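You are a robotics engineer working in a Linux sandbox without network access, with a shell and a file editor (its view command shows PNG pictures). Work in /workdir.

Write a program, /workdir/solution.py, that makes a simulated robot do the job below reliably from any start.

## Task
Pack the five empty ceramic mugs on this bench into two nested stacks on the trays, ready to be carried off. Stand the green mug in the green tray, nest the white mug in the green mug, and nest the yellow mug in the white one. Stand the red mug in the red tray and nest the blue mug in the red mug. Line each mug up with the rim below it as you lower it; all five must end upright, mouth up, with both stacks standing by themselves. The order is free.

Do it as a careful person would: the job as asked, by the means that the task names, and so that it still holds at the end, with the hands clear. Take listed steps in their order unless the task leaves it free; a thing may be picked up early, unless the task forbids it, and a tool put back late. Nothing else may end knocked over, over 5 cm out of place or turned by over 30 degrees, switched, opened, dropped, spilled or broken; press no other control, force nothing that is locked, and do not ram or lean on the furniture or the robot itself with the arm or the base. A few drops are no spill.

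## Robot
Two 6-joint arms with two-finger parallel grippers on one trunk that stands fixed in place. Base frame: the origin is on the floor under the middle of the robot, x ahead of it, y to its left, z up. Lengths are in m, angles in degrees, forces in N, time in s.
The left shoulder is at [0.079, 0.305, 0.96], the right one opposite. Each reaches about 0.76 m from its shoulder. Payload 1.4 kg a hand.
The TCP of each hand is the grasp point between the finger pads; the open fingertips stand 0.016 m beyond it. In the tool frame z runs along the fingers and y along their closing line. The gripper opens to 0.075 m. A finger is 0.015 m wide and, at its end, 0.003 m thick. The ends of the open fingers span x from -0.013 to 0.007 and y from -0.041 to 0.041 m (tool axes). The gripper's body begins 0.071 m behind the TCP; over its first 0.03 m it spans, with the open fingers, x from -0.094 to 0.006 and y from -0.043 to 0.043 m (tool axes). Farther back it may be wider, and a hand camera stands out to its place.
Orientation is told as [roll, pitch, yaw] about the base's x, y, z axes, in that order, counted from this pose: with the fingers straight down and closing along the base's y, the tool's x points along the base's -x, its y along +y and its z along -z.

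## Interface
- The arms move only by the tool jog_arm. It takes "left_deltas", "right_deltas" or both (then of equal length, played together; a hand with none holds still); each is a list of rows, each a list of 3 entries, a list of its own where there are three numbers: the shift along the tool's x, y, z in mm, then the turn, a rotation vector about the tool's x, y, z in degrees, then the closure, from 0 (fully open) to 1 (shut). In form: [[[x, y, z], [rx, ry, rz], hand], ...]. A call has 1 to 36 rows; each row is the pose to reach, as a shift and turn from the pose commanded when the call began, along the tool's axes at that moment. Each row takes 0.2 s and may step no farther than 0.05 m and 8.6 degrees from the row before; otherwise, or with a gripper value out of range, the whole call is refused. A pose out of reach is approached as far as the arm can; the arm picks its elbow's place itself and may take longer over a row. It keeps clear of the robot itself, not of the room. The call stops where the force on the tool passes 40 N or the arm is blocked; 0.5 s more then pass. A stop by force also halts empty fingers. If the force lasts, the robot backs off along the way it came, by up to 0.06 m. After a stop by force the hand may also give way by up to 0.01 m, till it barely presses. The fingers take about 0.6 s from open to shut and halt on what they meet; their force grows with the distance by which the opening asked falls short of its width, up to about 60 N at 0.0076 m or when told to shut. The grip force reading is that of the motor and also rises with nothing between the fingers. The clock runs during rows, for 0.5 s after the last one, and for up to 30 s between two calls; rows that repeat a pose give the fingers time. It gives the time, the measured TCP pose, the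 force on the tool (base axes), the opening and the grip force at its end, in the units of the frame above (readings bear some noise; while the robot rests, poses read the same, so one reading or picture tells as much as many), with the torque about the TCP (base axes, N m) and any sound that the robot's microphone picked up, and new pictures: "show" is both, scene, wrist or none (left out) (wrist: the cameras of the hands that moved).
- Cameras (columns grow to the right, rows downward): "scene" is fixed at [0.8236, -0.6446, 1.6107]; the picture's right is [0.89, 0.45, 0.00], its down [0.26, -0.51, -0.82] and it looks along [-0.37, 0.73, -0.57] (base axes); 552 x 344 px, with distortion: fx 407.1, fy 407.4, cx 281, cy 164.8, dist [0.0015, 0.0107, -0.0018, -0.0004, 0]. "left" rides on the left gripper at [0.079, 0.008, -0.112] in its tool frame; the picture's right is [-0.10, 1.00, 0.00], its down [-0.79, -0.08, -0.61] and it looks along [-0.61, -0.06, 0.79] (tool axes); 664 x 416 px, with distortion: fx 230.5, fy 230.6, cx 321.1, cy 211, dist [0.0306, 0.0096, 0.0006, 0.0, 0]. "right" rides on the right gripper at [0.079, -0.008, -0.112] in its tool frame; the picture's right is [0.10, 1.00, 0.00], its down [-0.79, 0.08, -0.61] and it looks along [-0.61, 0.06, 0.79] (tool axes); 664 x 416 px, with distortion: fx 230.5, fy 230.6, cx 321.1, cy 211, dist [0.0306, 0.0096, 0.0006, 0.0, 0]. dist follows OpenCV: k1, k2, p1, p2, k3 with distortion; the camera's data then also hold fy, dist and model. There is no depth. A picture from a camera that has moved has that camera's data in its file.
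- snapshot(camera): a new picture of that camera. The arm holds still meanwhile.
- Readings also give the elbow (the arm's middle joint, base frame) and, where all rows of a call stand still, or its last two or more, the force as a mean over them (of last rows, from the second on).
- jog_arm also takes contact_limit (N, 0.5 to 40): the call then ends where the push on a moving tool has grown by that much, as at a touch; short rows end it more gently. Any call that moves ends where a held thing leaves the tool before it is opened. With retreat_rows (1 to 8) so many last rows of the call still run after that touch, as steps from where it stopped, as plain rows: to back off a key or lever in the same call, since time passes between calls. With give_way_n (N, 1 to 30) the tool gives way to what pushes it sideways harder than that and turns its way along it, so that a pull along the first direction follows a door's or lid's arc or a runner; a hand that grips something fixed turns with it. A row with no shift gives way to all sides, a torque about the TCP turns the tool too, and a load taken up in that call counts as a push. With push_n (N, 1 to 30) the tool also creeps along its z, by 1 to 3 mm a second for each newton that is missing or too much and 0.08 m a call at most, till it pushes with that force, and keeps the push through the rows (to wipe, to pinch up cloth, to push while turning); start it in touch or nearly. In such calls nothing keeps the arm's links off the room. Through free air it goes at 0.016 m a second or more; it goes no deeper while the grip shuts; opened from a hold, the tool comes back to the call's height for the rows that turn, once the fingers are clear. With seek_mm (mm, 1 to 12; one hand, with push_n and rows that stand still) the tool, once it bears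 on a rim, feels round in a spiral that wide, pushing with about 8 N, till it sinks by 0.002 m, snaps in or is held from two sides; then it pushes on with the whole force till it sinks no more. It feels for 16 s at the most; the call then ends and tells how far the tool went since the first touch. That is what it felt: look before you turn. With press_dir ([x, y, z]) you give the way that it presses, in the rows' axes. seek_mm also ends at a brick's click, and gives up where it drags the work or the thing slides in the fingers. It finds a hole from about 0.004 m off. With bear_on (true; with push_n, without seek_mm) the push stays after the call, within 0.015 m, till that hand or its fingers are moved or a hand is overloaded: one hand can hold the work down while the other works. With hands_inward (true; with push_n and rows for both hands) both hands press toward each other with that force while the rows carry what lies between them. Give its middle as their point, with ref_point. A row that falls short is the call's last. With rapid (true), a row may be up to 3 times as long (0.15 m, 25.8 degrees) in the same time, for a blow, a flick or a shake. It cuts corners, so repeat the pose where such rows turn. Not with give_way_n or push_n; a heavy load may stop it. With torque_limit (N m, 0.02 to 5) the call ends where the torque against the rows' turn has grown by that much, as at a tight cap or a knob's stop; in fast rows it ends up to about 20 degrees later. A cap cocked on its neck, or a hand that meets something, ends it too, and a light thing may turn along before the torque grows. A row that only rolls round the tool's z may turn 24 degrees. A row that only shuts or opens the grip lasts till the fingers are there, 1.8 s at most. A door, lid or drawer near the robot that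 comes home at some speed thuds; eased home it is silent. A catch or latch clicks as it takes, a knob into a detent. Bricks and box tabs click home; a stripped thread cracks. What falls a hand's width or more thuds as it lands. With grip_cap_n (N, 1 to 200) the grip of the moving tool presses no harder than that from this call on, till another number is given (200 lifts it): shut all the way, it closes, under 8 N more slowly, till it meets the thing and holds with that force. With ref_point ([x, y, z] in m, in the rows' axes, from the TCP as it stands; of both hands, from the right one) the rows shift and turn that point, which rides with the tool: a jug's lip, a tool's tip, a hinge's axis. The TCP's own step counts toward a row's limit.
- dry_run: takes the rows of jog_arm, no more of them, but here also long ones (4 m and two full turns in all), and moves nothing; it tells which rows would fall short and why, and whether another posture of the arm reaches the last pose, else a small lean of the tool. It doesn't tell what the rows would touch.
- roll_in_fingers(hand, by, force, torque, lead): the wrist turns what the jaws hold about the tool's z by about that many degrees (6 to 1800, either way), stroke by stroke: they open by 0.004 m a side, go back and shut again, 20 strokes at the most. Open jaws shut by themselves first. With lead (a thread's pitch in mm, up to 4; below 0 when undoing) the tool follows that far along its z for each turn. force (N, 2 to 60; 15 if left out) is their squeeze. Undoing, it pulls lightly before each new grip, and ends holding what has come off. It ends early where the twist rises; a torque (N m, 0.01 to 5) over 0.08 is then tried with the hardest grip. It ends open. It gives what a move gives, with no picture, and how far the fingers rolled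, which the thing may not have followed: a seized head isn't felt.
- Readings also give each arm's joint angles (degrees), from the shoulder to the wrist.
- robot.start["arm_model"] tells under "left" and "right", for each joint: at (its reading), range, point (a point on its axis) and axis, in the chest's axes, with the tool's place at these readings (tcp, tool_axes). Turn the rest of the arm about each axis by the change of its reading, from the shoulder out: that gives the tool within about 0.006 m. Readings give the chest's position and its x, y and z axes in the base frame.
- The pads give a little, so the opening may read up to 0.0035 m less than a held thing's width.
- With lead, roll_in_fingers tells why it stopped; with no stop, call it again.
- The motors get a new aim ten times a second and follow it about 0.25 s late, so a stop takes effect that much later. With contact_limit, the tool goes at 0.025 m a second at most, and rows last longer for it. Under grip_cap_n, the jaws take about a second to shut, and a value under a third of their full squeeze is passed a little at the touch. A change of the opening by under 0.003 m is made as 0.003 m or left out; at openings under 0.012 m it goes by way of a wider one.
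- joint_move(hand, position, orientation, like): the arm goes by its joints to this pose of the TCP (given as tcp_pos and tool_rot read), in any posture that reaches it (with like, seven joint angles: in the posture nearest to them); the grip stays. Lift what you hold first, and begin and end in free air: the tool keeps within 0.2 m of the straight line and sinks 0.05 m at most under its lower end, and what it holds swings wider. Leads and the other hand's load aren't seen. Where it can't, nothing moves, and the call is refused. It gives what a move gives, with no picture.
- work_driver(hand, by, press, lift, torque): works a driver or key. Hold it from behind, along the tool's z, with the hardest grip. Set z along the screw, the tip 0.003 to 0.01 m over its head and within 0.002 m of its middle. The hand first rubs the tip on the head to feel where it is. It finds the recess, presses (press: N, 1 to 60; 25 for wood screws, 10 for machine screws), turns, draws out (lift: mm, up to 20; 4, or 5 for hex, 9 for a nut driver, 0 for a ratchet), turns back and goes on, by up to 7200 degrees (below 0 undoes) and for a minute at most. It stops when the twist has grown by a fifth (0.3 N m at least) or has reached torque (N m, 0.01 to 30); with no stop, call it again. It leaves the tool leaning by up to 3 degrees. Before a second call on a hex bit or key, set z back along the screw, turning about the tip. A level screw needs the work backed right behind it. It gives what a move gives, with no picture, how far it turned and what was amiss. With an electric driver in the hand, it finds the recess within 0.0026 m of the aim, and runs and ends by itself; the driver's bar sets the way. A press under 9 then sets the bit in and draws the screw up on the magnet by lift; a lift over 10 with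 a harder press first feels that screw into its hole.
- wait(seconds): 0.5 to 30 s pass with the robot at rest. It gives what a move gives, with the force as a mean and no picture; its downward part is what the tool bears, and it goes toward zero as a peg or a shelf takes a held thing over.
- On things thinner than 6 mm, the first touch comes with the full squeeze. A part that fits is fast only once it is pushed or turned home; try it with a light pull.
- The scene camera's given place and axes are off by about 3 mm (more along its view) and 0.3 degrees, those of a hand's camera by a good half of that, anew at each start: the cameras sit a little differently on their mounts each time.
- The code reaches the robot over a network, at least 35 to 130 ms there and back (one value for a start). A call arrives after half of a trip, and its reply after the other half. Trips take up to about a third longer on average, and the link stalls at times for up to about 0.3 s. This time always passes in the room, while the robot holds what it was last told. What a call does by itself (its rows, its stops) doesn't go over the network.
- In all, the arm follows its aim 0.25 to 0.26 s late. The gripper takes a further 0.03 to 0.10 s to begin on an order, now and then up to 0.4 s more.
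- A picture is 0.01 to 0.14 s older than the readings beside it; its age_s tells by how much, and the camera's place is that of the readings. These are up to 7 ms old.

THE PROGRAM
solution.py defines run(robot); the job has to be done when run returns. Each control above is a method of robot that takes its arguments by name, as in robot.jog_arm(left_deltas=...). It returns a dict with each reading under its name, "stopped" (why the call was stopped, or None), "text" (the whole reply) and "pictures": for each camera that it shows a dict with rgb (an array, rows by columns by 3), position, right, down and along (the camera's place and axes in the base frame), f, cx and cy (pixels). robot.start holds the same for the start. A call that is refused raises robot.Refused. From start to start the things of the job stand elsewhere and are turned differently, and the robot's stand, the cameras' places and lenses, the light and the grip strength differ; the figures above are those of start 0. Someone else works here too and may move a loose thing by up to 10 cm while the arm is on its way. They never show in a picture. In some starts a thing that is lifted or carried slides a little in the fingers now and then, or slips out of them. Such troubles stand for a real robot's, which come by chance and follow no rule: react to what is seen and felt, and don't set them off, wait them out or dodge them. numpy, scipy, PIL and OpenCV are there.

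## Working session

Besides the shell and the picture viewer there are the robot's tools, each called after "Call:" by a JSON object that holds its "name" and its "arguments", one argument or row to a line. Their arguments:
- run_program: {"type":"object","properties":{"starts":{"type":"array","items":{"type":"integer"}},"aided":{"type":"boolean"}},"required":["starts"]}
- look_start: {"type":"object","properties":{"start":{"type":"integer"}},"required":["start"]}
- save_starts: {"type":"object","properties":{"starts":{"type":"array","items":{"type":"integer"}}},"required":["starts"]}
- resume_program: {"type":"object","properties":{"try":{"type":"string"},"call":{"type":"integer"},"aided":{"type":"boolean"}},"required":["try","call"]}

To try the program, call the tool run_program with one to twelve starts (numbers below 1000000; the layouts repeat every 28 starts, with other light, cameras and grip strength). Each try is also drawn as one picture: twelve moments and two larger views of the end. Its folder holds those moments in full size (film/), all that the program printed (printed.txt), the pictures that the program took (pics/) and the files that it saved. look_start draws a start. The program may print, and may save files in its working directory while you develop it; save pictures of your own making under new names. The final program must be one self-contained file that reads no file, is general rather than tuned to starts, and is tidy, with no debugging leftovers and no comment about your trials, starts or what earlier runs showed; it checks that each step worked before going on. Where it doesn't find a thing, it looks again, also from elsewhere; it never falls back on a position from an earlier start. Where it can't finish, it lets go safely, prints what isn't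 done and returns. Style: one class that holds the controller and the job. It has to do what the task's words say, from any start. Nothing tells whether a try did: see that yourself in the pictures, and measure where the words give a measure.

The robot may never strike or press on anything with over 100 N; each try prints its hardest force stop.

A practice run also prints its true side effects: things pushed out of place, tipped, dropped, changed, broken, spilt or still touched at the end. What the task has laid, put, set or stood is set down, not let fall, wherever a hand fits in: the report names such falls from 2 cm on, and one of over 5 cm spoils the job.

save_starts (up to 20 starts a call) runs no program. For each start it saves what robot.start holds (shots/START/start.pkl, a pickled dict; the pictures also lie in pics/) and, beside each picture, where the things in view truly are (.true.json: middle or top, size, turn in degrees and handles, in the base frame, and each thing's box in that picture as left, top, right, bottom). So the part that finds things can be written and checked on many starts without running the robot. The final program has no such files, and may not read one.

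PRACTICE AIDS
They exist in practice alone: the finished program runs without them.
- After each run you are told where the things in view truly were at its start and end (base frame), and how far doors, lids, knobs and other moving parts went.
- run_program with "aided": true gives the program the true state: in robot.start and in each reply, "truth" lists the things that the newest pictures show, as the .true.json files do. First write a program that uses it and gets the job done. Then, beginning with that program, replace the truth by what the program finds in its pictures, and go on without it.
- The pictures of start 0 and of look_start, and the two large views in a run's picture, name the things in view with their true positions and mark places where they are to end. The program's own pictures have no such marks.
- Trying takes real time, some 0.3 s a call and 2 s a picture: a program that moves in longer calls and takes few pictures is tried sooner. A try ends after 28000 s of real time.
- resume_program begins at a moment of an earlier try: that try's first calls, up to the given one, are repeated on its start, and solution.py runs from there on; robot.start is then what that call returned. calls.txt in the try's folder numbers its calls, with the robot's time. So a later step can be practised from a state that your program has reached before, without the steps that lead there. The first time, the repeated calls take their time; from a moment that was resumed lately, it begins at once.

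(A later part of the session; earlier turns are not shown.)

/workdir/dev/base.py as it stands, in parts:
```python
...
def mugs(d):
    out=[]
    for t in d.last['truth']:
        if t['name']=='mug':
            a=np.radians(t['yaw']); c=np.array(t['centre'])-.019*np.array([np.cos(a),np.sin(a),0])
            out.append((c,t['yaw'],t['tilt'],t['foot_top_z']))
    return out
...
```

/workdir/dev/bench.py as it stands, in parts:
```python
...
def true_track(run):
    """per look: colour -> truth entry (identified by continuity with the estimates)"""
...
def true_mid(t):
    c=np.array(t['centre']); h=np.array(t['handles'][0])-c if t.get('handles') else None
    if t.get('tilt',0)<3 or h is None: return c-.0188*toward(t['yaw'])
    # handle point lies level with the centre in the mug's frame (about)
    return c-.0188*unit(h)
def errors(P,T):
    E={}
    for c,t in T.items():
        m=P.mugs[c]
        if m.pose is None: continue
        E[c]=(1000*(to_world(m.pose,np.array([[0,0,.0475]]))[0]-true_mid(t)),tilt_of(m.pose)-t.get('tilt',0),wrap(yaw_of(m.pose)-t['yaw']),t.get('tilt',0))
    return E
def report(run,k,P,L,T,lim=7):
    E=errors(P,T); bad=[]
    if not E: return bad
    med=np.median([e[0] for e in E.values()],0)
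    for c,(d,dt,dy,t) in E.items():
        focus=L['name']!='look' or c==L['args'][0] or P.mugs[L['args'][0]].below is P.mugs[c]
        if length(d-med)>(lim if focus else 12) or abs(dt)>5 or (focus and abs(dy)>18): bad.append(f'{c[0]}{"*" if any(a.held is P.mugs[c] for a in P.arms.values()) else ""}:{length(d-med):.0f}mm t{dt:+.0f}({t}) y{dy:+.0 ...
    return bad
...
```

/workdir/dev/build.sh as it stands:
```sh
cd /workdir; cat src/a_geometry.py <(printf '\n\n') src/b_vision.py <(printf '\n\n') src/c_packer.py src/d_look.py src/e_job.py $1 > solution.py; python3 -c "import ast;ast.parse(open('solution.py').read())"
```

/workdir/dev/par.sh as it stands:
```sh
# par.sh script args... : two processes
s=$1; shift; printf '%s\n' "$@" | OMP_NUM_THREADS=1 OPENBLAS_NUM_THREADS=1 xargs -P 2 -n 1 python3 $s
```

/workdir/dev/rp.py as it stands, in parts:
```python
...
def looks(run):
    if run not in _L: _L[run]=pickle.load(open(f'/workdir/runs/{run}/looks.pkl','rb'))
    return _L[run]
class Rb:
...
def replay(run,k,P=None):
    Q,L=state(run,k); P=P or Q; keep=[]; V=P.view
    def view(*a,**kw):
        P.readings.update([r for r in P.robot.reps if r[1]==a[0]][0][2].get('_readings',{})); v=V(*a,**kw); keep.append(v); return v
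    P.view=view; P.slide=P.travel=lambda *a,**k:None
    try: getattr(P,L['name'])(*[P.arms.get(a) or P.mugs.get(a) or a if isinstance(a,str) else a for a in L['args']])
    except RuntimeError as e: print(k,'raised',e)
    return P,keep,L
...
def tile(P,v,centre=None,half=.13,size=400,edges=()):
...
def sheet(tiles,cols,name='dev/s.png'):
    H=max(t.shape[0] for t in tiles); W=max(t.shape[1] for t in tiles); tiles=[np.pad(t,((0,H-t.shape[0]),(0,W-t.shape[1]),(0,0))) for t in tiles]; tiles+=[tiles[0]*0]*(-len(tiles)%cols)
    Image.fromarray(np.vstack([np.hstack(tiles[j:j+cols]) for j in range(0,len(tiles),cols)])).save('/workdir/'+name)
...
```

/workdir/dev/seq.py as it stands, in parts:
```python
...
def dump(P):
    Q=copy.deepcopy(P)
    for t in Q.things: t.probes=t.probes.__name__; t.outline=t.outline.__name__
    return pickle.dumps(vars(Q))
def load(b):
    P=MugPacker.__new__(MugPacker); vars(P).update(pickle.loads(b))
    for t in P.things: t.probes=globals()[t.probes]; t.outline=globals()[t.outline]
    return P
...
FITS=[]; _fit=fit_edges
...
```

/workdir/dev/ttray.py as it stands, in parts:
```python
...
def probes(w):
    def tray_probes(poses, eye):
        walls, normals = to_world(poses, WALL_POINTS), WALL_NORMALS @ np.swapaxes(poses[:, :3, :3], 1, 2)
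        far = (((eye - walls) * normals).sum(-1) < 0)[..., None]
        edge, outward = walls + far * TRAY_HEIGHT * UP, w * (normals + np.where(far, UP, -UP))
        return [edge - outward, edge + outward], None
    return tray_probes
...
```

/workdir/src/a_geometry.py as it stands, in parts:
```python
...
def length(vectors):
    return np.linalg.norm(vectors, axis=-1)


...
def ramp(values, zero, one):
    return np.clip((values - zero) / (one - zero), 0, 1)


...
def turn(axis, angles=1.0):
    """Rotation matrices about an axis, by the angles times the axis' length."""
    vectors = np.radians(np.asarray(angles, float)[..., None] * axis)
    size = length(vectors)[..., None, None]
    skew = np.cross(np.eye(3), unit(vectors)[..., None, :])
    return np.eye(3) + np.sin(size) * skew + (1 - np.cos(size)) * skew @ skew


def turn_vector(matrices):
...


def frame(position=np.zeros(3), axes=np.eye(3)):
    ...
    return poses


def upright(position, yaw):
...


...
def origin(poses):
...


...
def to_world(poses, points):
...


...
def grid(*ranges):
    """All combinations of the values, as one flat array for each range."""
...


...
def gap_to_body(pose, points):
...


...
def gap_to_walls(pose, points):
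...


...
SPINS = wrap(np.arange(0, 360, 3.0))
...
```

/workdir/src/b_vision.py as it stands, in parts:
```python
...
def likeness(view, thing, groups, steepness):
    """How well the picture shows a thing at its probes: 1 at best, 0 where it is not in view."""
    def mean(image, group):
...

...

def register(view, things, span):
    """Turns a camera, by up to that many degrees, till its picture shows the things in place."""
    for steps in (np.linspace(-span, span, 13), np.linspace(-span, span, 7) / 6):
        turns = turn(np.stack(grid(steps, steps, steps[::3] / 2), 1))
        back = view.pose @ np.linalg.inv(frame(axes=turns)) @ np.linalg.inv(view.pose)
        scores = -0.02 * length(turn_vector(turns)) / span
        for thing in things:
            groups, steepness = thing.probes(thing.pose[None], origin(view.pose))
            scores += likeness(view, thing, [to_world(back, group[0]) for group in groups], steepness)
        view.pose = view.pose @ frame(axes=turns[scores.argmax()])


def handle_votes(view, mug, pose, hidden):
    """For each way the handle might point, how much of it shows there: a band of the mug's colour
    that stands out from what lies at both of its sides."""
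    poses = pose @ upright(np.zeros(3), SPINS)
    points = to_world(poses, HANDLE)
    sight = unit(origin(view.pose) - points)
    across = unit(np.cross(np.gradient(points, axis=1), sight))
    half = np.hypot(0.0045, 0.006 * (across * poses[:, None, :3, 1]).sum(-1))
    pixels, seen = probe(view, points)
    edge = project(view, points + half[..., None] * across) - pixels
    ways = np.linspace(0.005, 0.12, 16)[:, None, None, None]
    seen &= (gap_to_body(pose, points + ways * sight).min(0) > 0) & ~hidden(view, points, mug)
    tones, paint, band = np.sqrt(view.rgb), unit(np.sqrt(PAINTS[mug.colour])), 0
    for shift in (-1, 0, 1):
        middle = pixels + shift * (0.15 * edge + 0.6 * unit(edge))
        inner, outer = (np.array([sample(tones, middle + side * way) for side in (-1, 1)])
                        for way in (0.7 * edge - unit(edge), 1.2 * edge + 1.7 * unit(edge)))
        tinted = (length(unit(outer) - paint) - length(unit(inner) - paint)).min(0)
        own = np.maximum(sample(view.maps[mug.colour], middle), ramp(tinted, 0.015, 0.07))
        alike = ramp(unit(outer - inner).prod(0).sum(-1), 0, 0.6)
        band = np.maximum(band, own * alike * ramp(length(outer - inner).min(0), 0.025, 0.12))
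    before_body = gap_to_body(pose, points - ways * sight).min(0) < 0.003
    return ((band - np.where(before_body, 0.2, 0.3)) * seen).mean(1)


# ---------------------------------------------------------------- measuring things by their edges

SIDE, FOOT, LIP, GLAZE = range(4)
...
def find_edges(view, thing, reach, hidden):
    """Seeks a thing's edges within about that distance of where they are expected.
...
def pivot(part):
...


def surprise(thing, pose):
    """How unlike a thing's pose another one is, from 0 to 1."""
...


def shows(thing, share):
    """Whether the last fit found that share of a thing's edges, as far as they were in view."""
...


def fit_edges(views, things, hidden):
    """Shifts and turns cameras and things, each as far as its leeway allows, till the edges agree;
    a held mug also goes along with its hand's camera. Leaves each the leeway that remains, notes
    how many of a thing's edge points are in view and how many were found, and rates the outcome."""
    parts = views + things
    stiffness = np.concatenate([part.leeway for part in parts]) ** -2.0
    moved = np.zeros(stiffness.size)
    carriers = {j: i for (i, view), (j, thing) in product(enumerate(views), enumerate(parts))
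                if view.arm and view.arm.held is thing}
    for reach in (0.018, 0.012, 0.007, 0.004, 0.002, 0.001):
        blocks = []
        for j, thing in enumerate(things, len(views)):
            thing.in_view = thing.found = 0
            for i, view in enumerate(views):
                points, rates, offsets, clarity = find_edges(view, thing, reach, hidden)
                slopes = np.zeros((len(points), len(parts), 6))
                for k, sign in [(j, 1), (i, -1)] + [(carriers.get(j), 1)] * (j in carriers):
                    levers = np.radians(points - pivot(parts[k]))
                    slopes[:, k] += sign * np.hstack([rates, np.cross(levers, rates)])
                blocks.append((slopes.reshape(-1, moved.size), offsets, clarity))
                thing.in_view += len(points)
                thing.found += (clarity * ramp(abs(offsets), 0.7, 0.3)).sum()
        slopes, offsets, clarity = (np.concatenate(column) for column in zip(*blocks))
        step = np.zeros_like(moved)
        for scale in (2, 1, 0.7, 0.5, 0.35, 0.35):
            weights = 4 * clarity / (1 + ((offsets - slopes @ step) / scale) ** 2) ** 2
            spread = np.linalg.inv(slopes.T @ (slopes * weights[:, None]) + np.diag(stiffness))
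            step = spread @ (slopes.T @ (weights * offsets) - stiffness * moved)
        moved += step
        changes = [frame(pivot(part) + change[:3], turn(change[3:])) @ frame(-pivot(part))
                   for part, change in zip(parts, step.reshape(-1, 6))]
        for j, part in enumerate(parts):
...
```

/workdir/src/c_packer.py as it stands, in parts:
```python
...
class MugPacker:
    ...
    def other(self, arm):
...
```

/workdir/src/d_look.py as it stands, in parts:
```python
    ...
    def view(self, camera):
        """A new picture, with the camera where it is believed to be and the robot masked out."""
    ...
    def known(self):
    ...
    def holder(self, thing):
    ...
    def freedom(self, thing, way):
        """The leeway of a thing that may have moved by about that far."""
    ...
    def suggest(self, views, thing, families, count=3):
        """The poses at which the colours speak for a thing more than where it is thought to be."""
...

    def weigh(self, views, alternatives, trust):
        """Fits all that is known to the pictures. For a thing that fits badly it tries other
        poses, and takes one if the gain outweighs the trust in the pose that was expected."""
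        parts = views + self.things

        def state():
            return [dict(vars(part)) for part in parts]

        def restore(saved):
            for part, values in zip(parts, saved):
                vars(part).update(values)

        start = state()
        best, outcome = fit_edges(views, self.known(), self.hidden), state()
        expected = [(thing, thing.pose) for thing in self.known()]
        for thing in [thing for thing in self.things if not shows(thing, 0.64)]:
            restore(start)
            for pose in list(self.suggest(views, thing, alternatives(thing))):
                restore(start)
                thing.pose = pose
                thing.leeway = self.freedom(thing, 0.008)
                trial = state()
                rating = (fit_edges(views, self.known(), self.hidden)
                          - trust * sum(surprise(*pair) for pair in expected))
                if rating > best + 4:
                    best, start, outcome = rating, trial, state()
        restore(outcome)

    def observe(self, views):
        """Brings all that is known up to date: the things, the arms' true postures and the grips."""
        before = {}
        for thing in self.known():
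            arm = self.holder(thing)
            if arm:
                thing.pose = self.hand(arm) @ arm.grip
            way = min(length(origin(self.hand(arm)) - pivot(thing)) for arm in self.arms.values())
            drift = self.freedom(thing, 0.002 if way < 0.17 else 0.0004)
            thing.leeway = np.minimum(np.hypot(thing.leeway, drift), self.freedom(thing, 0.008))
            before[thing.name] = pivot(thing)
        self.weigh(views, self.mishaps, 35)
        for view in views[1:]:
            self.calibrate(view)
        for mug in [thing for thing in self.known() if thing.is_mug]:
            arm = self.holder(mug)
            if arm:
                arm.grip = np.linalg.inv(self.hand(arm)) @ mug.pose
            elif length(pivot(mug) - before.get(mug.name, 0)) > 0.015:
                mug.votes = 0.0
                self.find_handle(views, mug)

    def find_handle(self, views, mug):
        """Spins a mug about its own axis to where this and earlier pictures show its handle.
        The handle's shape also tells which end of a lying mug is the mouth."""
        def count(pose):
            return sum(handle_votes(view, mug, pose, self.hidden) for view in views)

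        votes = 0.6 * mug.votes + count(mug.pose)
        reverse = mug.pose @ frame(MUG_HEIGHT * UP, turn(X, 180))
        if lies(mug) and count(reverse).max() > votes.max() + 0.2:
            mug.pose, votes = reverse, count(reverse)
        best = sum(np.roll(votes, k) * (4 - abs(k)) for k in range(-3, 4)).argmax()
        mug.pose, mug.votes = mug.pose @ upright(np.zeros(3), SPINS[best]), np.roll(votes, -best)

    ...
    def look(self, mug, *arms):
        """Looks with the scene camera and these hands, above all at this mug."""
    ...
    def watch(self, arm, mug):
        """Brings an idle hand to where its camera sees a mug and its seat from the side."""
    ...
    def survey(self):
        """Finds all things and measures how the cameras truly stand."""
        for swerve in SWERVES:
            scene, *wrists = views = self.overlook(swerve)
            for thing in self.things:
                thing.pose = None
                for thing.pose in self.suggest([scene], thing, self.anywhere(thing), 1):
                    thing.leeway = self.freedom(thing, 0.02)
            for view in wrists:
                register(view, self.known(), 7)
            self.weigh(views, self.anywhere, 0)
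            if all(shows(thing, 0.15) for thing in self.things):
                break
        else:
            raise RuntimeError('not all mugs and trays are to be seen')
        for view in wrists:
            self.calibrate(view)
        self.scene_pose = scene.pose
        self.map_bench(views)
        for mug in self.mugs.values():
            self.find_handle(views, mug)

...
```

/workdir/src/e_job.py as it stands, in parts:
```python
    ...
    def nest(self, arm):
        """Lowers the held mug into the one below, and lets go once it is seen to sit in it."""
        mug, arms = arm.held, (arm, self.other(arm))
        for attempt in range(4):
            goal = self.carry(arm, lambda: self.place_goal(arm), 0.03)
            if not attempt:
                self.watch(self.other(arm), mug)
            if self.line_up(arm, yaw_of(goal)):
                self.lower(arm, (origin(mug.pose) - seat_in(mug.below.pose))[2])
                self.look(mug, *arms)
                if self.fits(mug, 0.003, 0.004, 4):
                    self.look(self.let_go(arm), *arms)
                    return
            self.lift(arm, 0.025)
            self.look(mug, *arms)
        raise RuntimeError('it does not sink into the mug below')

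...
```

```bash
cd /workdir && python3 - <<'EOF'
s=open('src/b_vision.py').read()
s=s.replace('''def handle_votes(view, mug, pose, hidden):
    """For each way the handle might point, how much of it shows there: a band of the mug's colour
    that stands out from what lies at both of its sides."""''','''def handle_votes(view, mug, pose, hidden, trays):
    """For each way the handle might point, how much of it shows there: a band of the mug's colour
    that stands out from what lies at both of its sides, and is not the wall of a tray."""''')
s=s.replace('''    before_body = gap_to_body(pose, points - ways * sight).min(0) < 0.003
''','''    before_body = gap_to_body(pose, points - ways * sight).min(0) < 0.003
    behind = points - np.arange(0, 0.4, 0.01)[:, None, None, None] * sight
    for tray in trays:
        if tray.colour == mug.colour:
            seen &= before_body | (gap_to_walls(tray.pose, behind).min(0) > 0.004)
''')
open('src/b_vision.py','w').write(s)
s=open('src/d_look.py').read()
s=s.replace("handle_votes(view, mug, pose, self.hidden) for view in views)","handle_votes(view, mug, pose, self.hidden, self.trays.values()) for view in views)")
open('src/d_look.py','w').write(s)
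EOF
cat > dev/hvotes.py <<'EOF'
"""per logged look: handle votes of each view, in the true handle's axes"""
import sys; sys.path.insert(0,'/workdir/dev')
from bench import *
os.makedirs('/workdir/dev/hv',exist_ok=True)
for run in sys.argv[1:]:
    TT=true_track(run); out=[]
    for k,L in enumerate(looks(run)):
        P,_=state(run,k,'after')
        if P.scene_pose is None: continue
        cs=list(P.mugs) if L['name']!='look' else [L['args'][0]]
        cs=[c for c in cs if P.mugs[c].pose is not None and not P.holder(P.mugs[c]) and c in TT[k] and TT[k][c].get('tilt',0)<8]
        if not cs: continue
        for t in P.things if hasattr(P,'things') else []: pass
        for t in P.trays.values(): t.name=t.colour+' tray'
        for t in P.mugs.values(): t.name=t.colour+' mug'
        reps=L['reps'][-3:] if L['name']!='look' else L['reps']; P.robot=Rb(run,reps)
        V=[P.view(r[1]) for r in reps]
        for c in cs:
            m=P.mugs[c]; pose=upright(origin(m.pose),TT[k][c]['yaw'])
            if length(true_mid(TT[k][c])[:2]-origin(pose)[:2])>.02: continue
            out.append((k,L['name'],c,origin(m.pose),[(r[1],v.focal[0]/length(origin(v.pose)-origin(pose)),handle_votes(v,m,pose,P.hidden,[]),handle_votes(v,m,pose,P.hidden,P.trays.values())) for r,v in zip(reps,V)]))
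    pickle.dump(out,open(f'/workdir/dev/hv/{run}.pkl','wb'))
EOF
time bash dev/par.sh dev/hvotes.py $(ls runs | grep -E '^(018|019|023)')
cat > dev/hv2.py <<'EOF'
import sys; sys.path.insert(0,'/workdir/dev')
from rp import *
sm=lambda v:sum(np.roll(v,k)*(4-abs(k)) for k in range(-3,4))/16
D={f.split('/')[-1][:-4]:pickle.load(open(f,'rb')) for f in sorted(glob.glob('/workdir/dev/hv/*.pkl'))}
for idx in (2,3):
    for cam in('scene','wrist'):
        A=[(sm(v[idx])[abs(SPINS)<10].max(),sm(v[idx])[abs(SPINS)>35].max(),run,k,c) for run,o in D.items() for k,n,c,p,V in o for v in V if (v[0]=='scene')==(cam=='scene')]
        a=np.array([x[:2] for x in A]); print(idx,cam,len(a),'true pct',np.percentile(100*a[:,0],[5,25,50,75]),'false pct',np.percentile(100*a[:,1],[50,75,90,97,99,100]))
        if idx==3: print('  ',[(r[4:],k,c,round(f,2),round(t,2)) for t,f,r,k,c in sorted(A,key=lambda x:x[0]-x[1])[:12]])
EOF
python3 dev/hv2.py | sed 's/np.float64//g'
```

```text
2 scene 396 true pct [-0.1  7.6 33.  47.5] false pct [ 7.5 19.9 27.9 40.1 46.1 57.4]
2 wrist 577 true pct [ 0.  19.  36.6 46.9] false pct [ 0.   4.2 15.5 32.4 52.  69.2]
3 scene 396 true pct [-0.3  0.  21.2 43.3] false pct [ 6.1 18.  25.7 39.4 45.4 57.4]
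   [('start10', 37, 'white', (0.53), (0.0)), ('start10', 28, 'green', (0.43), (-0.08)), ('start22', 48, 'red', (0.48), (0.0)), ('start22', 58, 'red', (0.46), (0.0)), ('start26', 10, 'red', (0.45), (0.01)), ('start26', 53, 'red', (0.43), (0.0)), ('start22', 7, 'red', (0.45), (0.04)), ('start22', 10, 'red', (0.39), (0.05)), ('start45', 19, 'green', (0.32), (0.0)), ('start19', 51, 'green', (0.32), (0.0)), ('start20', 5, 'red', (0.32), (0.0)), ('start19', 29, 'green', (0.32), (0.0))]
3 wrist 577 true pct [ 0.  15.3 32.9 44. ] false pct [ 0.   3.2 14.4 32.4 52.  69.2]
   [('start22', 36, 'white', (0.43), (0.26)), ('start24', 0, 'red', (0.14), (0.0)), ('start10', 46, 'yellow', (0.58), (0.49)), ('start16', 51, 'yellow', (0.58), (0.48)), ('start22', 58, 'red', (0.14), (0.05)), ('start20', 40, 'white', (0.0), (-0.09)), ('start16', 0, 'red', (0.08), (0.0)), ('start20', 94, 'yellow', (0.08), (0.0)), ('start10', 37, 'white', (0.03), (-0.04)), ('start26', 0, 'green', (0.08), (0.01)), ('start24', 0, 'yellow', (0.14), (0.07)), ('start22', 48, 'red', (0.12), (0.06))]Traceback (most recent call last):
  File "/workdir/dev/hvotes.py", line 17, in <module>
    V=[P.view(r[1]) for r in reps]
       ~~~~~~^^^^^^
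  File "<string>", line 1063, in view
AttributeError: 'types.SimpleNamespace' object has no attribute 'seen_at'
Traceback (most recent call last):
  File "/workdir/dev/hvotes.py", line 17, in <module>
    V=[P.view(r[1]) for r in reps]
       ~~~~~~^^^^^^
  File "<string>", line 1063, in view
AttributeError: 'types.SimpleNamespace' object has no attribute 'seen_at'
Traceback (most recent call last):
  File "/workdir/dev/hvotes.py", line 17, in <module>
    V=[P.view(r[1]) for r in reps]
       ~~~~~~^^^^^^
  File "<string>", line 1063, in view
AttributeError: 'types.SimpleNamespace' object has no attribute 'seen_at'
Traceback (most recent call last):
  File "/workdir/dev/hvotes.py", line 17, in <module>
    V=[P.view(r[1]) for r in reps]
       ~~~~~~^^^^^^
  File "<string>", line 1063, in view
AttributeError: 'types.SimpleNamespace' object has no attribute 'seen_at'
Traceback (most recent call last):
  File "/workdir/dev/hvotes.py", line 17, in <module>
    V=[P.view(r[1]) for r in reps]
       ~~~~~~^^^^^^
  File "<string>", line 1063, in view
AttributeError: 'types.SimpleNamespace' object has no attribute 'seen_at'
Traceback (most recent call last):
  File "/workdir/dev/hvotes.py", line 17, in <module>
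    V=[P.view(r[1]) for r in reps]
       ~~~~~~^^^^^^
  File "<string>", line 1063, in view
AttributeError: 'types.SimpleNamespace' object has no attribute 'seen_at'
Traceback (most recent call last):
  File "/workdir/dev/hvotes.py", line 17, in <module>
    V=[P.view(r[1]) for r in reps]
       ~~~~~~^^^^^^
  File "<string>", line 1063, in view
AttributeError: 'types.SimpleNamespace' object has no attribute 'seen_at'
Traceback (most recent call last):
  File "/workdir/dev/hvotes.py", line 17, in <module>
    V=[P.view(r[1]) for r in reps]
       ~~~~~~^^^^^^
  File "<string>", line 1063, in view
AttributeError: 'types.SimpleNamespace' object has no attribute 'seen_at'
Traceback (most recent call last):
  File "/workdir/dev/hvotes.py", line 17, in <module>
    V=[P.view(r[1]) for r in reps]
       ~~~~~~^^^^^^
  File "<string>", line 1063, in view
AttributeError: 'types.SimpleNamespace' object has no attribute 'seen_at'
Traceback (most recent call last):
  File "/workdir/dev/hvotes.py", line 17, in <module>
    V=[P.view(r[1]) for r in reps]
       ~~~~~~^^^^^^
  File "<string>", line 1063, in view
AttributeError: 'types.SimpleNamespace' object has no attribute 'seen_at'
Traceback (most recent call last):
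  File "/workdir/dev/hvotes.py", line 17, in <module>
    V=[P.view(r[1]) for r in reps]
       ~~~~~~^^^^^^
  File "<string>", line 1063, in view
AttributeError: 'types.SimpleNamespace' object has no attribute 'seen_at'
Traceback (most recent call last):
  File "/workdir/dev/hvotes.py", line 17, in <module>
    V=[P.view(r[1]) for r in reps]
       ~~~~~~^^^^^^
  File "<string>", line 1063, in view
AttributeError: 'types.SimpleNamespace' object has no attribute 'seen_at'
Traceback (most recent call last):
  File "/workdir/dev/hvotes.py", line 17, in <module>
    V=[P.view(r[1]) for r in reps]
       ~~~~~~^^^^^^
  File "<string>", line 1063, in view
AttributeError: 'types.SimpleNamespace' object has no attribute 'seen_at'
Traceback (most recent call last):
  File "/workdir/dev/hvotes.py", line 17, in <module>
    V=[P.view(r[1]) for r in reps]
       ~~~~~~^^^^^^
  File "<string>", line 1063, in view
AttributeError: 'types.SimpleNamespace' object has no attribute 'seen_at'

real	1m33.202s
user	2m49.061s
sys	0m5.283s
```

```bash
cd /workdir && cat > dev/hv2.py <<'EOF'
import sys; sys.path.insert(0,'/workdir/dev')
from rp import *
sm=lambda v:sum(np.roll(v,k)*(4-abs(k)) for k in range(-3,4))/16
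D={f.split('/')[-1][:-4]:pickle.load(open(f,'rb')) for f in sorted(glob.glob('/workdir/dev/hv/*.pkl'))}
def sim(idx,decay,w):
    R=[]
    for run,o in D.items():
        S={}
        for k,n,c,p,V in o:
            if c in S and length(S[c][0]-p)>.015: S[c]=(p,0.5*np.exp(-.5*(SPINS/20)**2) if n=='look' and k-S[c][2]>2 else 0,k)
            old=S[c][1] if c in S else 0
            v=decay*old+sum(w(x)*x[idx] for x in V); S[c]=(p,v,k); v=sm(v)
            R.append((v[abs(SPINS)<12].max()-v[abs(SPINS)>25].max(),abs(SPINS[v.argmax()]),run[9:],k,c[0]))
    return sorted(R)
for idx in (2,3):
    for decay in (.6,.8):
        for nm,w in (('1',lambda x:1),('s.5',lambda x:.5 if x[0]=='scene' else 1),('s.3',lambda x:.3 if x[0]=='scene' else 1)):
            R=sim(idx,decay,w); print(idx,decay,nm,len(R),'err>12:',sum(r[1]>12 for r in R),'mean %.1f'%np.mean([min(r[1],15) for r in R]),' '.join(f'{r[2]}#{r[3]}{r[4]}:{r[0]:.2f}' for r in R[:9]))
EOF
python3 dev/hv2.py
```

```text
2 0.6 1 396 err>12: 3 mean 0.9 18#6g:-0.15 18#7g:-0.13 18#8g:-0.05 10#30w:0.05 20#45y:0.16 22#11b:0.18 22#0b:0.18 20#32w:0.19 22#36w:0.20
2 0.6 s.5 396 err>12: 0 mean 0.8 10#30w:0.08 20#45y:0.16 45#18g:0.20 22#36w:0.22 22#0b:0.22 20#32w:0.25 18#6g:0.28 26#15b:0.28 10#29w:0.28
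2 0.6 s.3 396 err>12: 0 mean 0.8 10#30w:0.09 20#45y:0.16 45#18g:0.19 22#36w:0.23 22#0b:0.24 26#15b:0.24 26#0w:0.26 10#29w:0.27 20#32w:0.28
2 0.8 1 396 err>12: 3 mean 0.8 18#7g:-0.05 18#8g:-0.01 18#6g:-0.01 22#0b:0.18 10#30w:0.19 20#45y:0.21 22#11b:0.23 18#0g:0.24 45#18g:0.28
2 0.8 s.5 396 err>12: 0 mean 0.8 10#30w:0.19 20#45y:0.21 22#0b:0.22 45#18g:0.26 16#0g:0.29 22#36w:0.32 18#0g:0.32 26#15b:0.33 10#0w:0.33
2 0.8 s.3 396 err>12: 0 mean 0.7 10#30w:0.19 20#45y:0.21 22#0b:0.24 45#18g:0.25 26#0w:0.26 10#0w:0.29 16#0g:0.29 19#0w:0.29 26#15b:0.29
3 0.6 1 396 err>12: 4 mean 1.1 45#19g:-0.25 45#18g:-0.15 18#4g:-0.01 45#0g:-0.00 18#6g:0.03 18#0g:0.05 10#28g:0.05 10#30w:0.05 24#0g:0.06
3 0.6 s.5 396 err>12: 0 mean 1.1 45#18g:0.00 45#0g:0.01 45#19g:0.03 24#0g:0.06 10#30w:0.08 22#0g:0.10 16#0r:0.12 18#0g:0.12 18#4g:0.13
3 0.6 s.3 396 err>12: 0 mean 1.1 45#0g:0.00 45#18g:0.01 45#19g:0.03 24#0r:0.04 24#0g:0.06 22#0g:0.06 16#0r:0.06 10#30w:0.09 20#0r:0.11
3 0.8 1 396 err>12: 3 mean 1.1 45#19g:-0.30 45#18g:-0.15 45#0g:-0.00 18#4g:0.00 18#6g:0.04 18#0g:0.05 24#0g:0.06 18#5g:0.09 45#0r:0.13
3 0.8 s.5 396 err>12: 0 mean 1.0 45#18g:0.00 45#0g:0.01 45#19g:0.02 24#0g:0.06 22#0g:0.10 16#0r:0.12 18#0g:0.12 45#0r:0.13 24#0r:0.15
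3 0.8 s.3 396 err>12: 0 mean 1.0 45#0g:0.00 45#18g:0.01 45#19g:0.03 24#0r:0.04 24#0g:0.06 22#0g:0.06 16#0r:0.06 20#0r:0.11 18#0r:0.13
```

```bash
cd /workdir && python3 - <<'EOF'
s=open('src/b_vision.py').read()
s=s.replace('''def handle_votes(view, mug, pose, hidden, trays):
    """For each way the handle might point, how much of it shows there: a band of the mug's colour
    that stands out from what lies at both of its sides, and is not the wall of a tray."""''','''def handle_votes(view, mug, pose, hidden):
    """For each way the handle might point, how much of it shows there: a band of the mug's colour
    that stands out from what lies at both of its sides. The far scene camera counts less."""''')
s=s.replace('''    behind = points - np.arange(0, 0.4, 0.01)[:, None, None, None] * sight
    for tray in trays:
        if tray.colour == mug.colour:
            seen &= before_body | (gap_to_walls(tray.pose, behind).min(0) > 0.004)
''','')
s=s.replace("    return ((band - np.where(before_body, 0.2, 0.3)) * seen).mean(1)","    return ((band - np.where(before_body, 0.2, 0.3)) * seen).mean(1) * (1 if view.arm else 0.4)")
open('src/b_vision.py','w').write(s)
s=open('src/d_look.py').read()
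s=s.replace("handle_votes(view, mug, pose, self.hidden, self.trays.values()) for view in views)","handle_votes(view, mug, pose, self.hidden) for view in views)")
s=s.replace("votes = 0.6 * mug.votes + count","votes = 0.75 * mug.votes + count")
open('src/d_look.py','w').write(s)
EOF
python3 dev/rp.py 023_start20 white 0.17 33 34 35; python3 - <<'EOF'
import sys; sys.path.insert(0,'/workdir/dev')
from bench import *
run='023_start20'; TT=true_track(run)
for k in range(31,38):
    P,_=state(run,k,'after'); E=errors(P,TT[k]); a=P.arms['left']
    print(k,{c:E[c][0] for c in('green','white','yellow','red') if c in E},'bias',a.bias,'doubt',a.doubt*[1000,1000,1000,1,1,1])
EOF
```

```text
31 {'green': array([-2.6,  3.7, -0. ]), 'white': array([-1.9,  4. ,  0.5]), 'yellow': array([0.2, 2.6, 0.5]), 'red': array([-1.3,  3.1,  0. ])} bias [-0.9  3.9 -3.9  4.3 -0.5 -3.4] doubt [1.1 1.3 0.6 0.1 0.2 0.1]
32 {'green': array([-2.6,  3.7, -0. ]), 'white': array([-1.5,  2.4,  0.5]), 'yellow': array([0.2, 2.6, 0.5]), 'red': array([-1.3,  3.1,  0. ])} bias [-1.   3.8 -3.6  3.5 -0.3 -3.9] doubt [1.2 1.5 0.8 0.1 0.3 0.1]
33 {'green': array([-2.5,  3.7, -0. ]), 'white': array([-0.3,  1.1,  0.5]), 'yellow': array([0.3, 2.8, 0.5]), 'red': array([-1.3,  3.2,  0. ])} bias [-1.   3.6 -3.1  3.2 -0.6 -4. ] doubt [1.  1.4 1.3 0.1 0.3 0.1]
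34 {'green': array([-2.5,  3.8, -0. ]), 'white': array([ 0.3, -7.9,  9.4]), 'yellow': array([0.2, 2.8, 0.5]), 'red': array([-1.5,  3.1,  0. ])} bias [ 0.3  4.1 -4.5  5.1  0.3 -2.8] doubt [1.4 1.5 2.  0.3 0.3 0.2]
35 {'green': array([-2. ,  4.4, -0. ]), 'white': array([-1.7,  1. , -1.8]), 'yellow': array([0.3, 2.7, 0.5]), 'red': array([-1.3,  3.2,  0. ])} bias [ 1.   3.7 -2.5  4.8  0.2 -1.4] doubt [0.9 0.8 0.8 0.1 0.2 0.1]
36 {'green': array([-1.8,  3.7, -0. ]), 'white': array([-2.2,  2.5, -2.7]), 'yellow': array([0.4, 2.6, 0.5]), 'red': array([-1.3,  3.1,  0. ])} bias [ 1.2  3.2 -1.5  4.1  0.5 -1.1] doubt [0.8 0.7 0.6 0.1 0.2 0.1]
37 {'green': array([-1.8,  3.8, -0. ]), 'white': array([-1.4,  2.6, -1.8]), 'yellow': array([0.6, 2.2, 0.5]), 'red': array([-1.3,  3. ,  0. ])} bias [ 1.3  2.9 -1.1  3.7  0.6 -1. ] doubt [0.8 0.7 0.6 0.1 0.2 0.1]
```

View /workdir/dev/s.png

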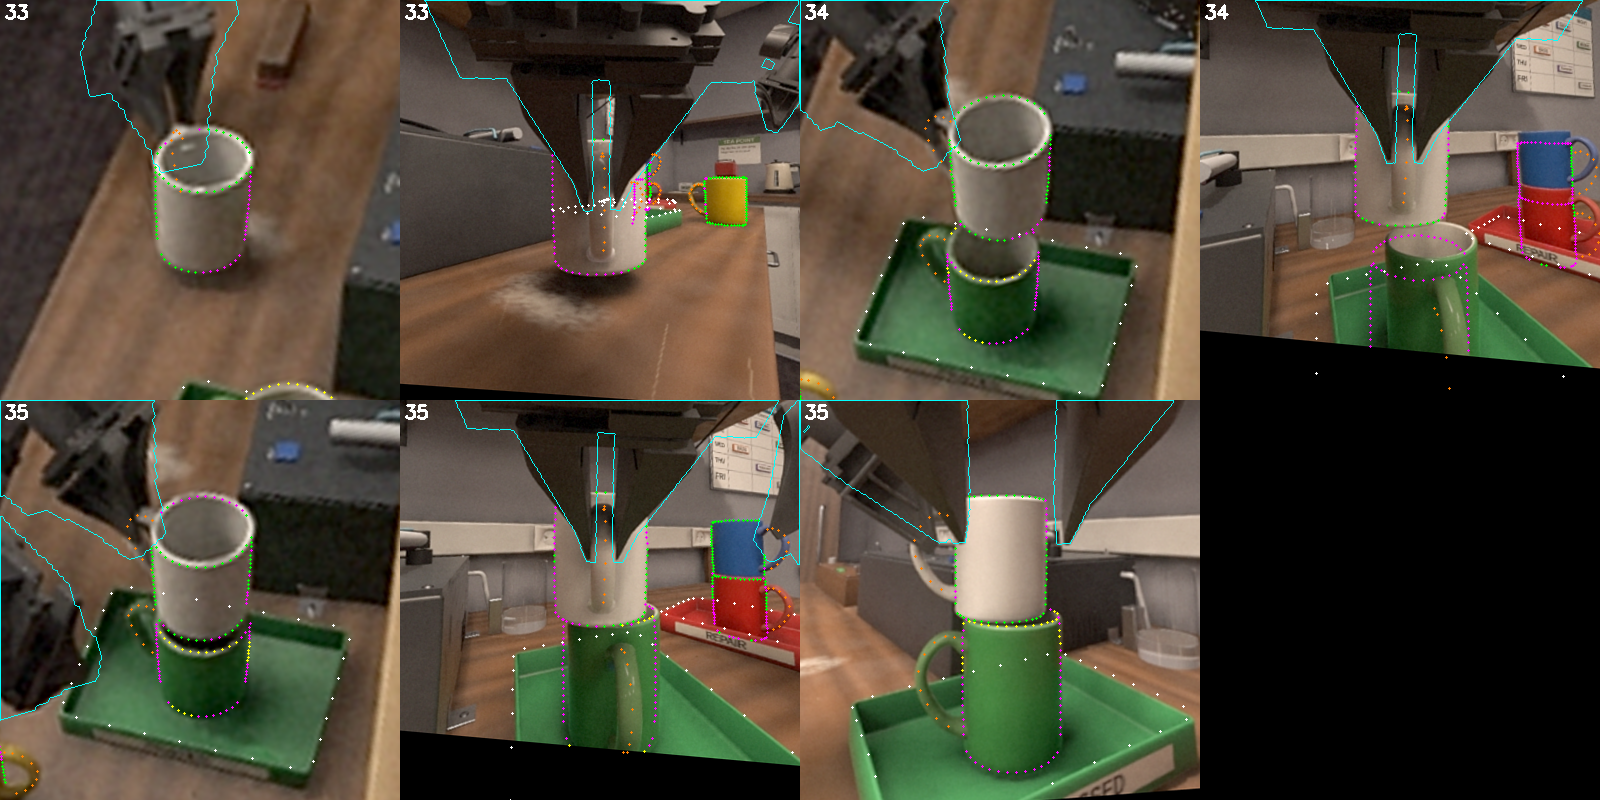

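```bash
cd /workdir && python3 - <<'EOF'
s=open('src/b_vision.py').read()
s=s.replace('''        blocks = []
        for j, thing in enumerate(things, len(views)):
            thing.in_view = thing.found = 0
            for i, view in enumerate(views):
                points, rates, offsets, clarity = find_edges(view, thing, reach, hidden)
                slopes = np.zeros((len(points), len(parts), 6))
                for k, sign in [(j, 1), (i, -1)] + [(carriers.get(j), 1)] * (j in carriers):
                    levers = np.radians(points - pivot(parts[k]))
                    slopes[:, k] += sign * np.hstack([rates, np.cross(levers, rates)])
                blocks.append((slopes.reshape(-1, moved.size), offsets, clarity))
                thing.in_view += len(points)
                thing.found += (clarity * ramp(abs(offsets), 0.7, 0.3)).sum()
''','''        blocks = []
        for part in parts:
            part.in_view = part.found = 0
        for (j, thing), (i, view) in product(enumerate(things, len(views)), enumerate(views)):
            points, rates, offsets, clarity = find_edges(view, thing, reach, hidden)
            slopes = np.zeros((len(points), len(parts), 6))
            for k, sign in [(j, 1), (i, -1)] + [(carriers.get(j), 1)] * (j in carriers):
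                levers = np.radians(points - pivot(parts[k]))
                slopes[:, k] += sign * np.hstack([rates, np.cross(levers, rates)])
            blocks.append((slopes.reshape(-1, moved.size), offsets, clarity))
            for part in (thing,) if carriers.get(j) == i else (thing, view):
                part.in_view += len(points)
                part.found += (clarity * ramp(abs(offsets), 0.7, 0.3)).sum()
''')
open('src/b_vision.py','w').write(s)
EOF
cat > dev/vshare.py <<'EOF'
import sys; sys.path.insert(0,'/workdir/dev')
from bench import *
for run in sys.argv[1:]:
    out=[]; TT=true_track(run); t=time.process_time(); errs=[]
    for k,L in enumerate(looks(run)):
        if L['name']!='look': continue
        P,V,L=replay(run,k)
        for v in V[1:]: out.append((v.found/max(v.in_view,1),v.in_view,k,v.arm.name[0]+'*'*bool(v.arm.held)))
        b=report(run,k,P,L,TT[k],5)
        if b: errs.append(f'#{k} '+' '.join(b))
    out=[o for o in out if o[1]>8]
    print(run,'%.0fs'%(time.process_time()-t),'median %.2f'%np.median([o[0] for o in out]),' '.join(f'#{k}{n}:{s:.2f}/{m}' for s,m,k,n in sorted(out)[:6]),'ERR',' | '.join(errs)[:300],flush=True)
EOF
time bash dev/par.sh dev/vshare.py $(ls runs | grep -E '^023' | grep -v start14)
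```

```text
023_start16 127s median 0.60 #3r*:0.41/81 #5r:0.46/113 #33r:0.46/168 #34r:0.46/171 #12r*:0.46/87 #48r:0.47/195 ERR 
023_start10 201s median 0.54 #13r*:0.32/34 #15r*:0.43/79 #28l:0.47/190 #17r*:0.47/77 #14r*:0.47/81 #27l*:0.47/133 ERR 
023_start18 267s median 0.60 #47r*:0.38/66 #45r:0.47/130 #52r*:0.48/149 #2r:0.50/170 #35r:0.52/120 #6l:0.52/103 ERR #5 w:65mm t+0(0) y+4 | #6 w:64mm t+0(0) y+4 | #7 g:1mm t+0(0) y-111 | #9 g*:1mm t+0(1) y-117 | #10 g*:4mm t-0(3) y-118 | #11 g:2mm t+0(0) y-124 | #34 r:5mm t+0(0) y-1 | #35 r:5mm t+0(0) y-1 | #36 r*:5mm t-1(2) y+4 | #44 b:5mm t+0(0) y+0 | #45 b:5mm t+0(0) y+0 | #46 b*:6mm t-0(1) y+3
023_start19 220s median 0.63 #41l*:0.33/119 #40l*:0.46/157 #21l:0.48/116 #42l:0.48/217 #13r:0.49/182 #14r*:0.50/147 ERR #1 r:6mm t+0(0) y+1
Still running in the background as job /tmp/bash_jobs.1000/d36792858618 (pid 6891).
```

```bash
tail -n +5 /tmp/bash_jobs.1000/d36792858618/stdout; cat /tmp/bash_jobs.1000/d36792858618/stderr
```

```text
023_start22 206s median 0.60 #18r*:0.25/148 #43l:0.30/214 #44l*:0.33/154 #46l*:0.34/58 #42l:0.39/246 #34l*:0.40/119 ERR #14 b*:7mm t-2(2) y+1
023_start20 340s median 0.63 #34l*:0.14/201 #43r*:0.34/116 #39r:0.45/115 #44r*:0.46/124 #42r:0.46/185 #41r:0.48/227 ERR #34 w*:14mm t-0(2) y+2
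023_start24 209s median 0.60 #41l:0.45/186 #39l*:0.47/153 #4r*:0.48/106 #22l:0.49/127 #10r:0.51/89 #40r:0.51/114 ERR #32 w*:5mm t-0(2) y+4
023_start26 118s median 0.65 #3r*:0.42/31 #20r*:0.44/74 #44r:0.50/135 #43r:0.51/134 #18r*:0.52/33 #41r:0.52/157 ERR #22 b*:5mm t-1(1) y-1 | #23 b*:5mm t-1(1) y-1 | #24 b:5mm t-1(1) y-4
023_start45 104s median 0.66 #44l*:0.24/37 #39l*:0.44/88 #37l:0.48/249 #40l:0.48/166 #3r*:0.50/98 #32l*:0.50/109 ERR #4 r*:5mm t-0(2) y+0 | #5 r:6mm t+0(0) y+3 | #44 y*:6mm t+2(0) y-2

real	16m7.424s
user	29m56.032s
sys	0m9.750s
```

```bash
cd /workdir && python3 - <<'EOF'
s=open('src/d_look.py').read()
a=s.index("    def weigh(self"); b=s.index("    def observe(self")
s=s[:a]+'''    def rivals(self, views, part, alternatives):
        """Other starts for the fit of a camera or a thing, each as new poses of the parts concerned."""
        if any(part is thing for thing in self.things):
            return [[(part, pose, self.freedom(part, 0.008))]
                    for pose in self.suggest(views, part, alternatives(part))]
        held = part.arm.held
        pose = register(part, [thing for thing in self.known() if thing is not held], 4)
        along = [(held, pose @ np.linalg.inv(part.pose) @ held.pose, held.leeway)] if held else []
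        return [[(part, pose, 2 * part.leeway), *along]]

    def weigh(self, views, alternatives, trust):
        """Fits all that is known to the pictures. For a hand's camera or a thing that fits badly it
        tries other poses, and takes one if the gain outweighs the trust in what was expected."""
        parts = views + self.things

        def state():
            return [dict(vars(part)) for part in parts]

        def restore(saved):
            for part, values in zip(parts, saved):
                vars(part).update(values)

        start = state()
        best, outcome = fit_edges(views, self.known(), self.hidden), state()
        expected = [(thing, thing.pose) for thing in self.known()]
        for doubtful in ([view for view in views[1:] if not shows(view, 0.4)]
                         + [thing for thing in self.things if not shows(thing, 0.64)]):
            restore(start)
            for changes in self.rivals(views, doubtful, alternatives):
                restore(start)
                for part, pose, allowance in changes:
                    part.pose, part.leeway = pose, allowance
                trial = state()
                rating = (fit_edges(views, self.known(), self.hidden)
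                          - trust * sum(surprise(*pair) for pair in expected))
                if rating > best + 4:
                    best, start, outcome = rating, trial, state()
        restore(outcome)

'''+s[b:]
s=s.replace("                register(view, self.known(), 7)","                view.pose = register(view, self.known(), 7)")
open('src/d_look.py','w').write(s)
s=open('src/b_vision.py').read()
a=s.index("def register("); b=s.index("def handle_votes")
s=s[:a]+'''def register(view, things, span):
    """A camera's pose, turned by up to so many degrees till its picture shows the things in place."""
    pose = view.pose
    for steps in (np.linspace(-span, span, 13), np.linspace(-span, span, 7) / 6):
        turns = turn(np.stack(grid(steps, steps, steps[::3] / 2), 1))
        back = view.pose @ np.linalg.inv(pose @ frame(axes=turns))
        scores = -0.02 * length(turn_vector(turns)) / span
        for thing in things:
            groups, steepness = thing.probes(thing.pose[None], origin(view.pose))
            scores += likeness(view, thing, [to_world(back, group[0]) for group in groups], steepness)
        pose = pose @ frame(axes=turns[scores.argmax()])
    return pose


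'''+s[b:]
open('src/b_vision.py','w').write(s)
s=open('src/e_job.py').read()
s=s.replace('''                self.watch(self.other(arm), mug)
''','''                self.watch(self.other(arm), mug)
                self.look(mug, *arms)
''')
open('src/e_job.py','w').write(s)
EOF
cat > /tmp/t.py <<'EOF'
import sys; sys.path.insert(0,'/workdir/dev')
from seq import *
for run,k in (('023_start20',34),('023_start22',18),('023_start22',43),('023_start22',44),('023_start45',44),('023_start10',13),('023_start19',41)):
    TT=true_track(run); FITS.clear(); P,V,L=replay(run,k); E=errors(P,TT[k]); Q,_=state(run,k,'after'); E0=errors(Q,TT[k]); c=L['args'][0]
    med=np.median([e[0] for e in E.values()],0)
    print(run,k,[f'{v.found:.0f}/{v.in_view}' for v in V],[round(f[0]) for f in FITS],E0[c][0]-med,'->',E[c][0]-med)
EOF
python3 /tmp/t.py
```

```text
023_start20 34 ['209/375', '131/206'] [101, 194, 200, 179, 151, 172] [ 1.8 -9.8  9.4] -> [-0.1 -1.  -0.1]
023_start22 18 ['270/407', '37/148'] [189, 188, 191, 181, 182] [ 0.5  0.  -0.2] -> [ 0.5  0.  -0.2]
023_start22 43 ['193/318', '64/214'] [123, 118, 123, 112, 108, 133, 111, 121, 122, 119] [ 2.4 -0.   0.5] -> [2.4 0.  0.5]
023_start22 44 ['198/316', '50/154'] [148, 146, 148, 128, 128, 157, 133, 138, 145, 125, 138] [ 1.6  0.  -0.7] -> [ 1.6  0.  -0.7]
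023_start45 44 ['253/374', '9/37'] [195, 190, 193, 191, 186] [ 0.7  5.8 -2.9] -> [ 0.7  5.8 -2.9]
023_start10 13 ['185/274', '11/34'] [144, 148, 144, 120, 146, 128, 138, 138] [-0.6 -0.6  0.2] -> [-0.6 -0.6  0.2]
023_start19 41 ['205/347', '40/119'] [163, 164, 165, 159, 132] [ 0.  -2.1 -0.5] -> [ 0.  -2.1 -0.5]
```

```bash
cd /workdir && cat > /tmp/t.py <<'EOF'
import sys; sys.path.insert(0,'/workdir/dev')
from rp import *
T=[]
for run,k in (('023_start22',18),('023_start22',43),('023_start45',44),('023_start20',43)):
    P,V,L=replay(run,k); T.append(tile(P,V[1])[::-1,::-1])
sheet(T,2)
EOF
python3 /tmp/t.py
```

```text
(no output)
```

View /workdir/dev/s.png

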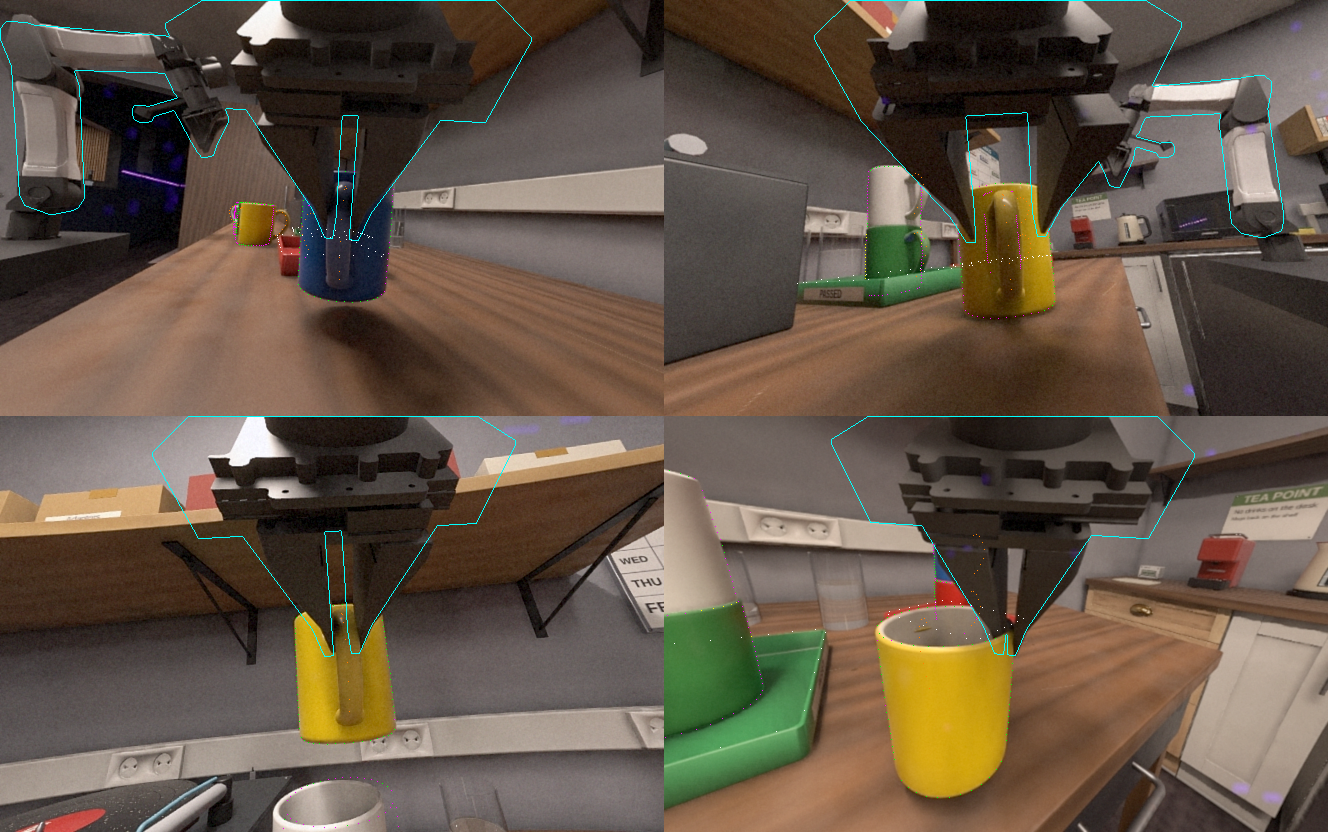

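```bash
cd /workdir && bash dev/build.sh dev/hook_log.py && rm -rf old/src_029 && cp -r src old/src_029
```

```text
(no output)
```

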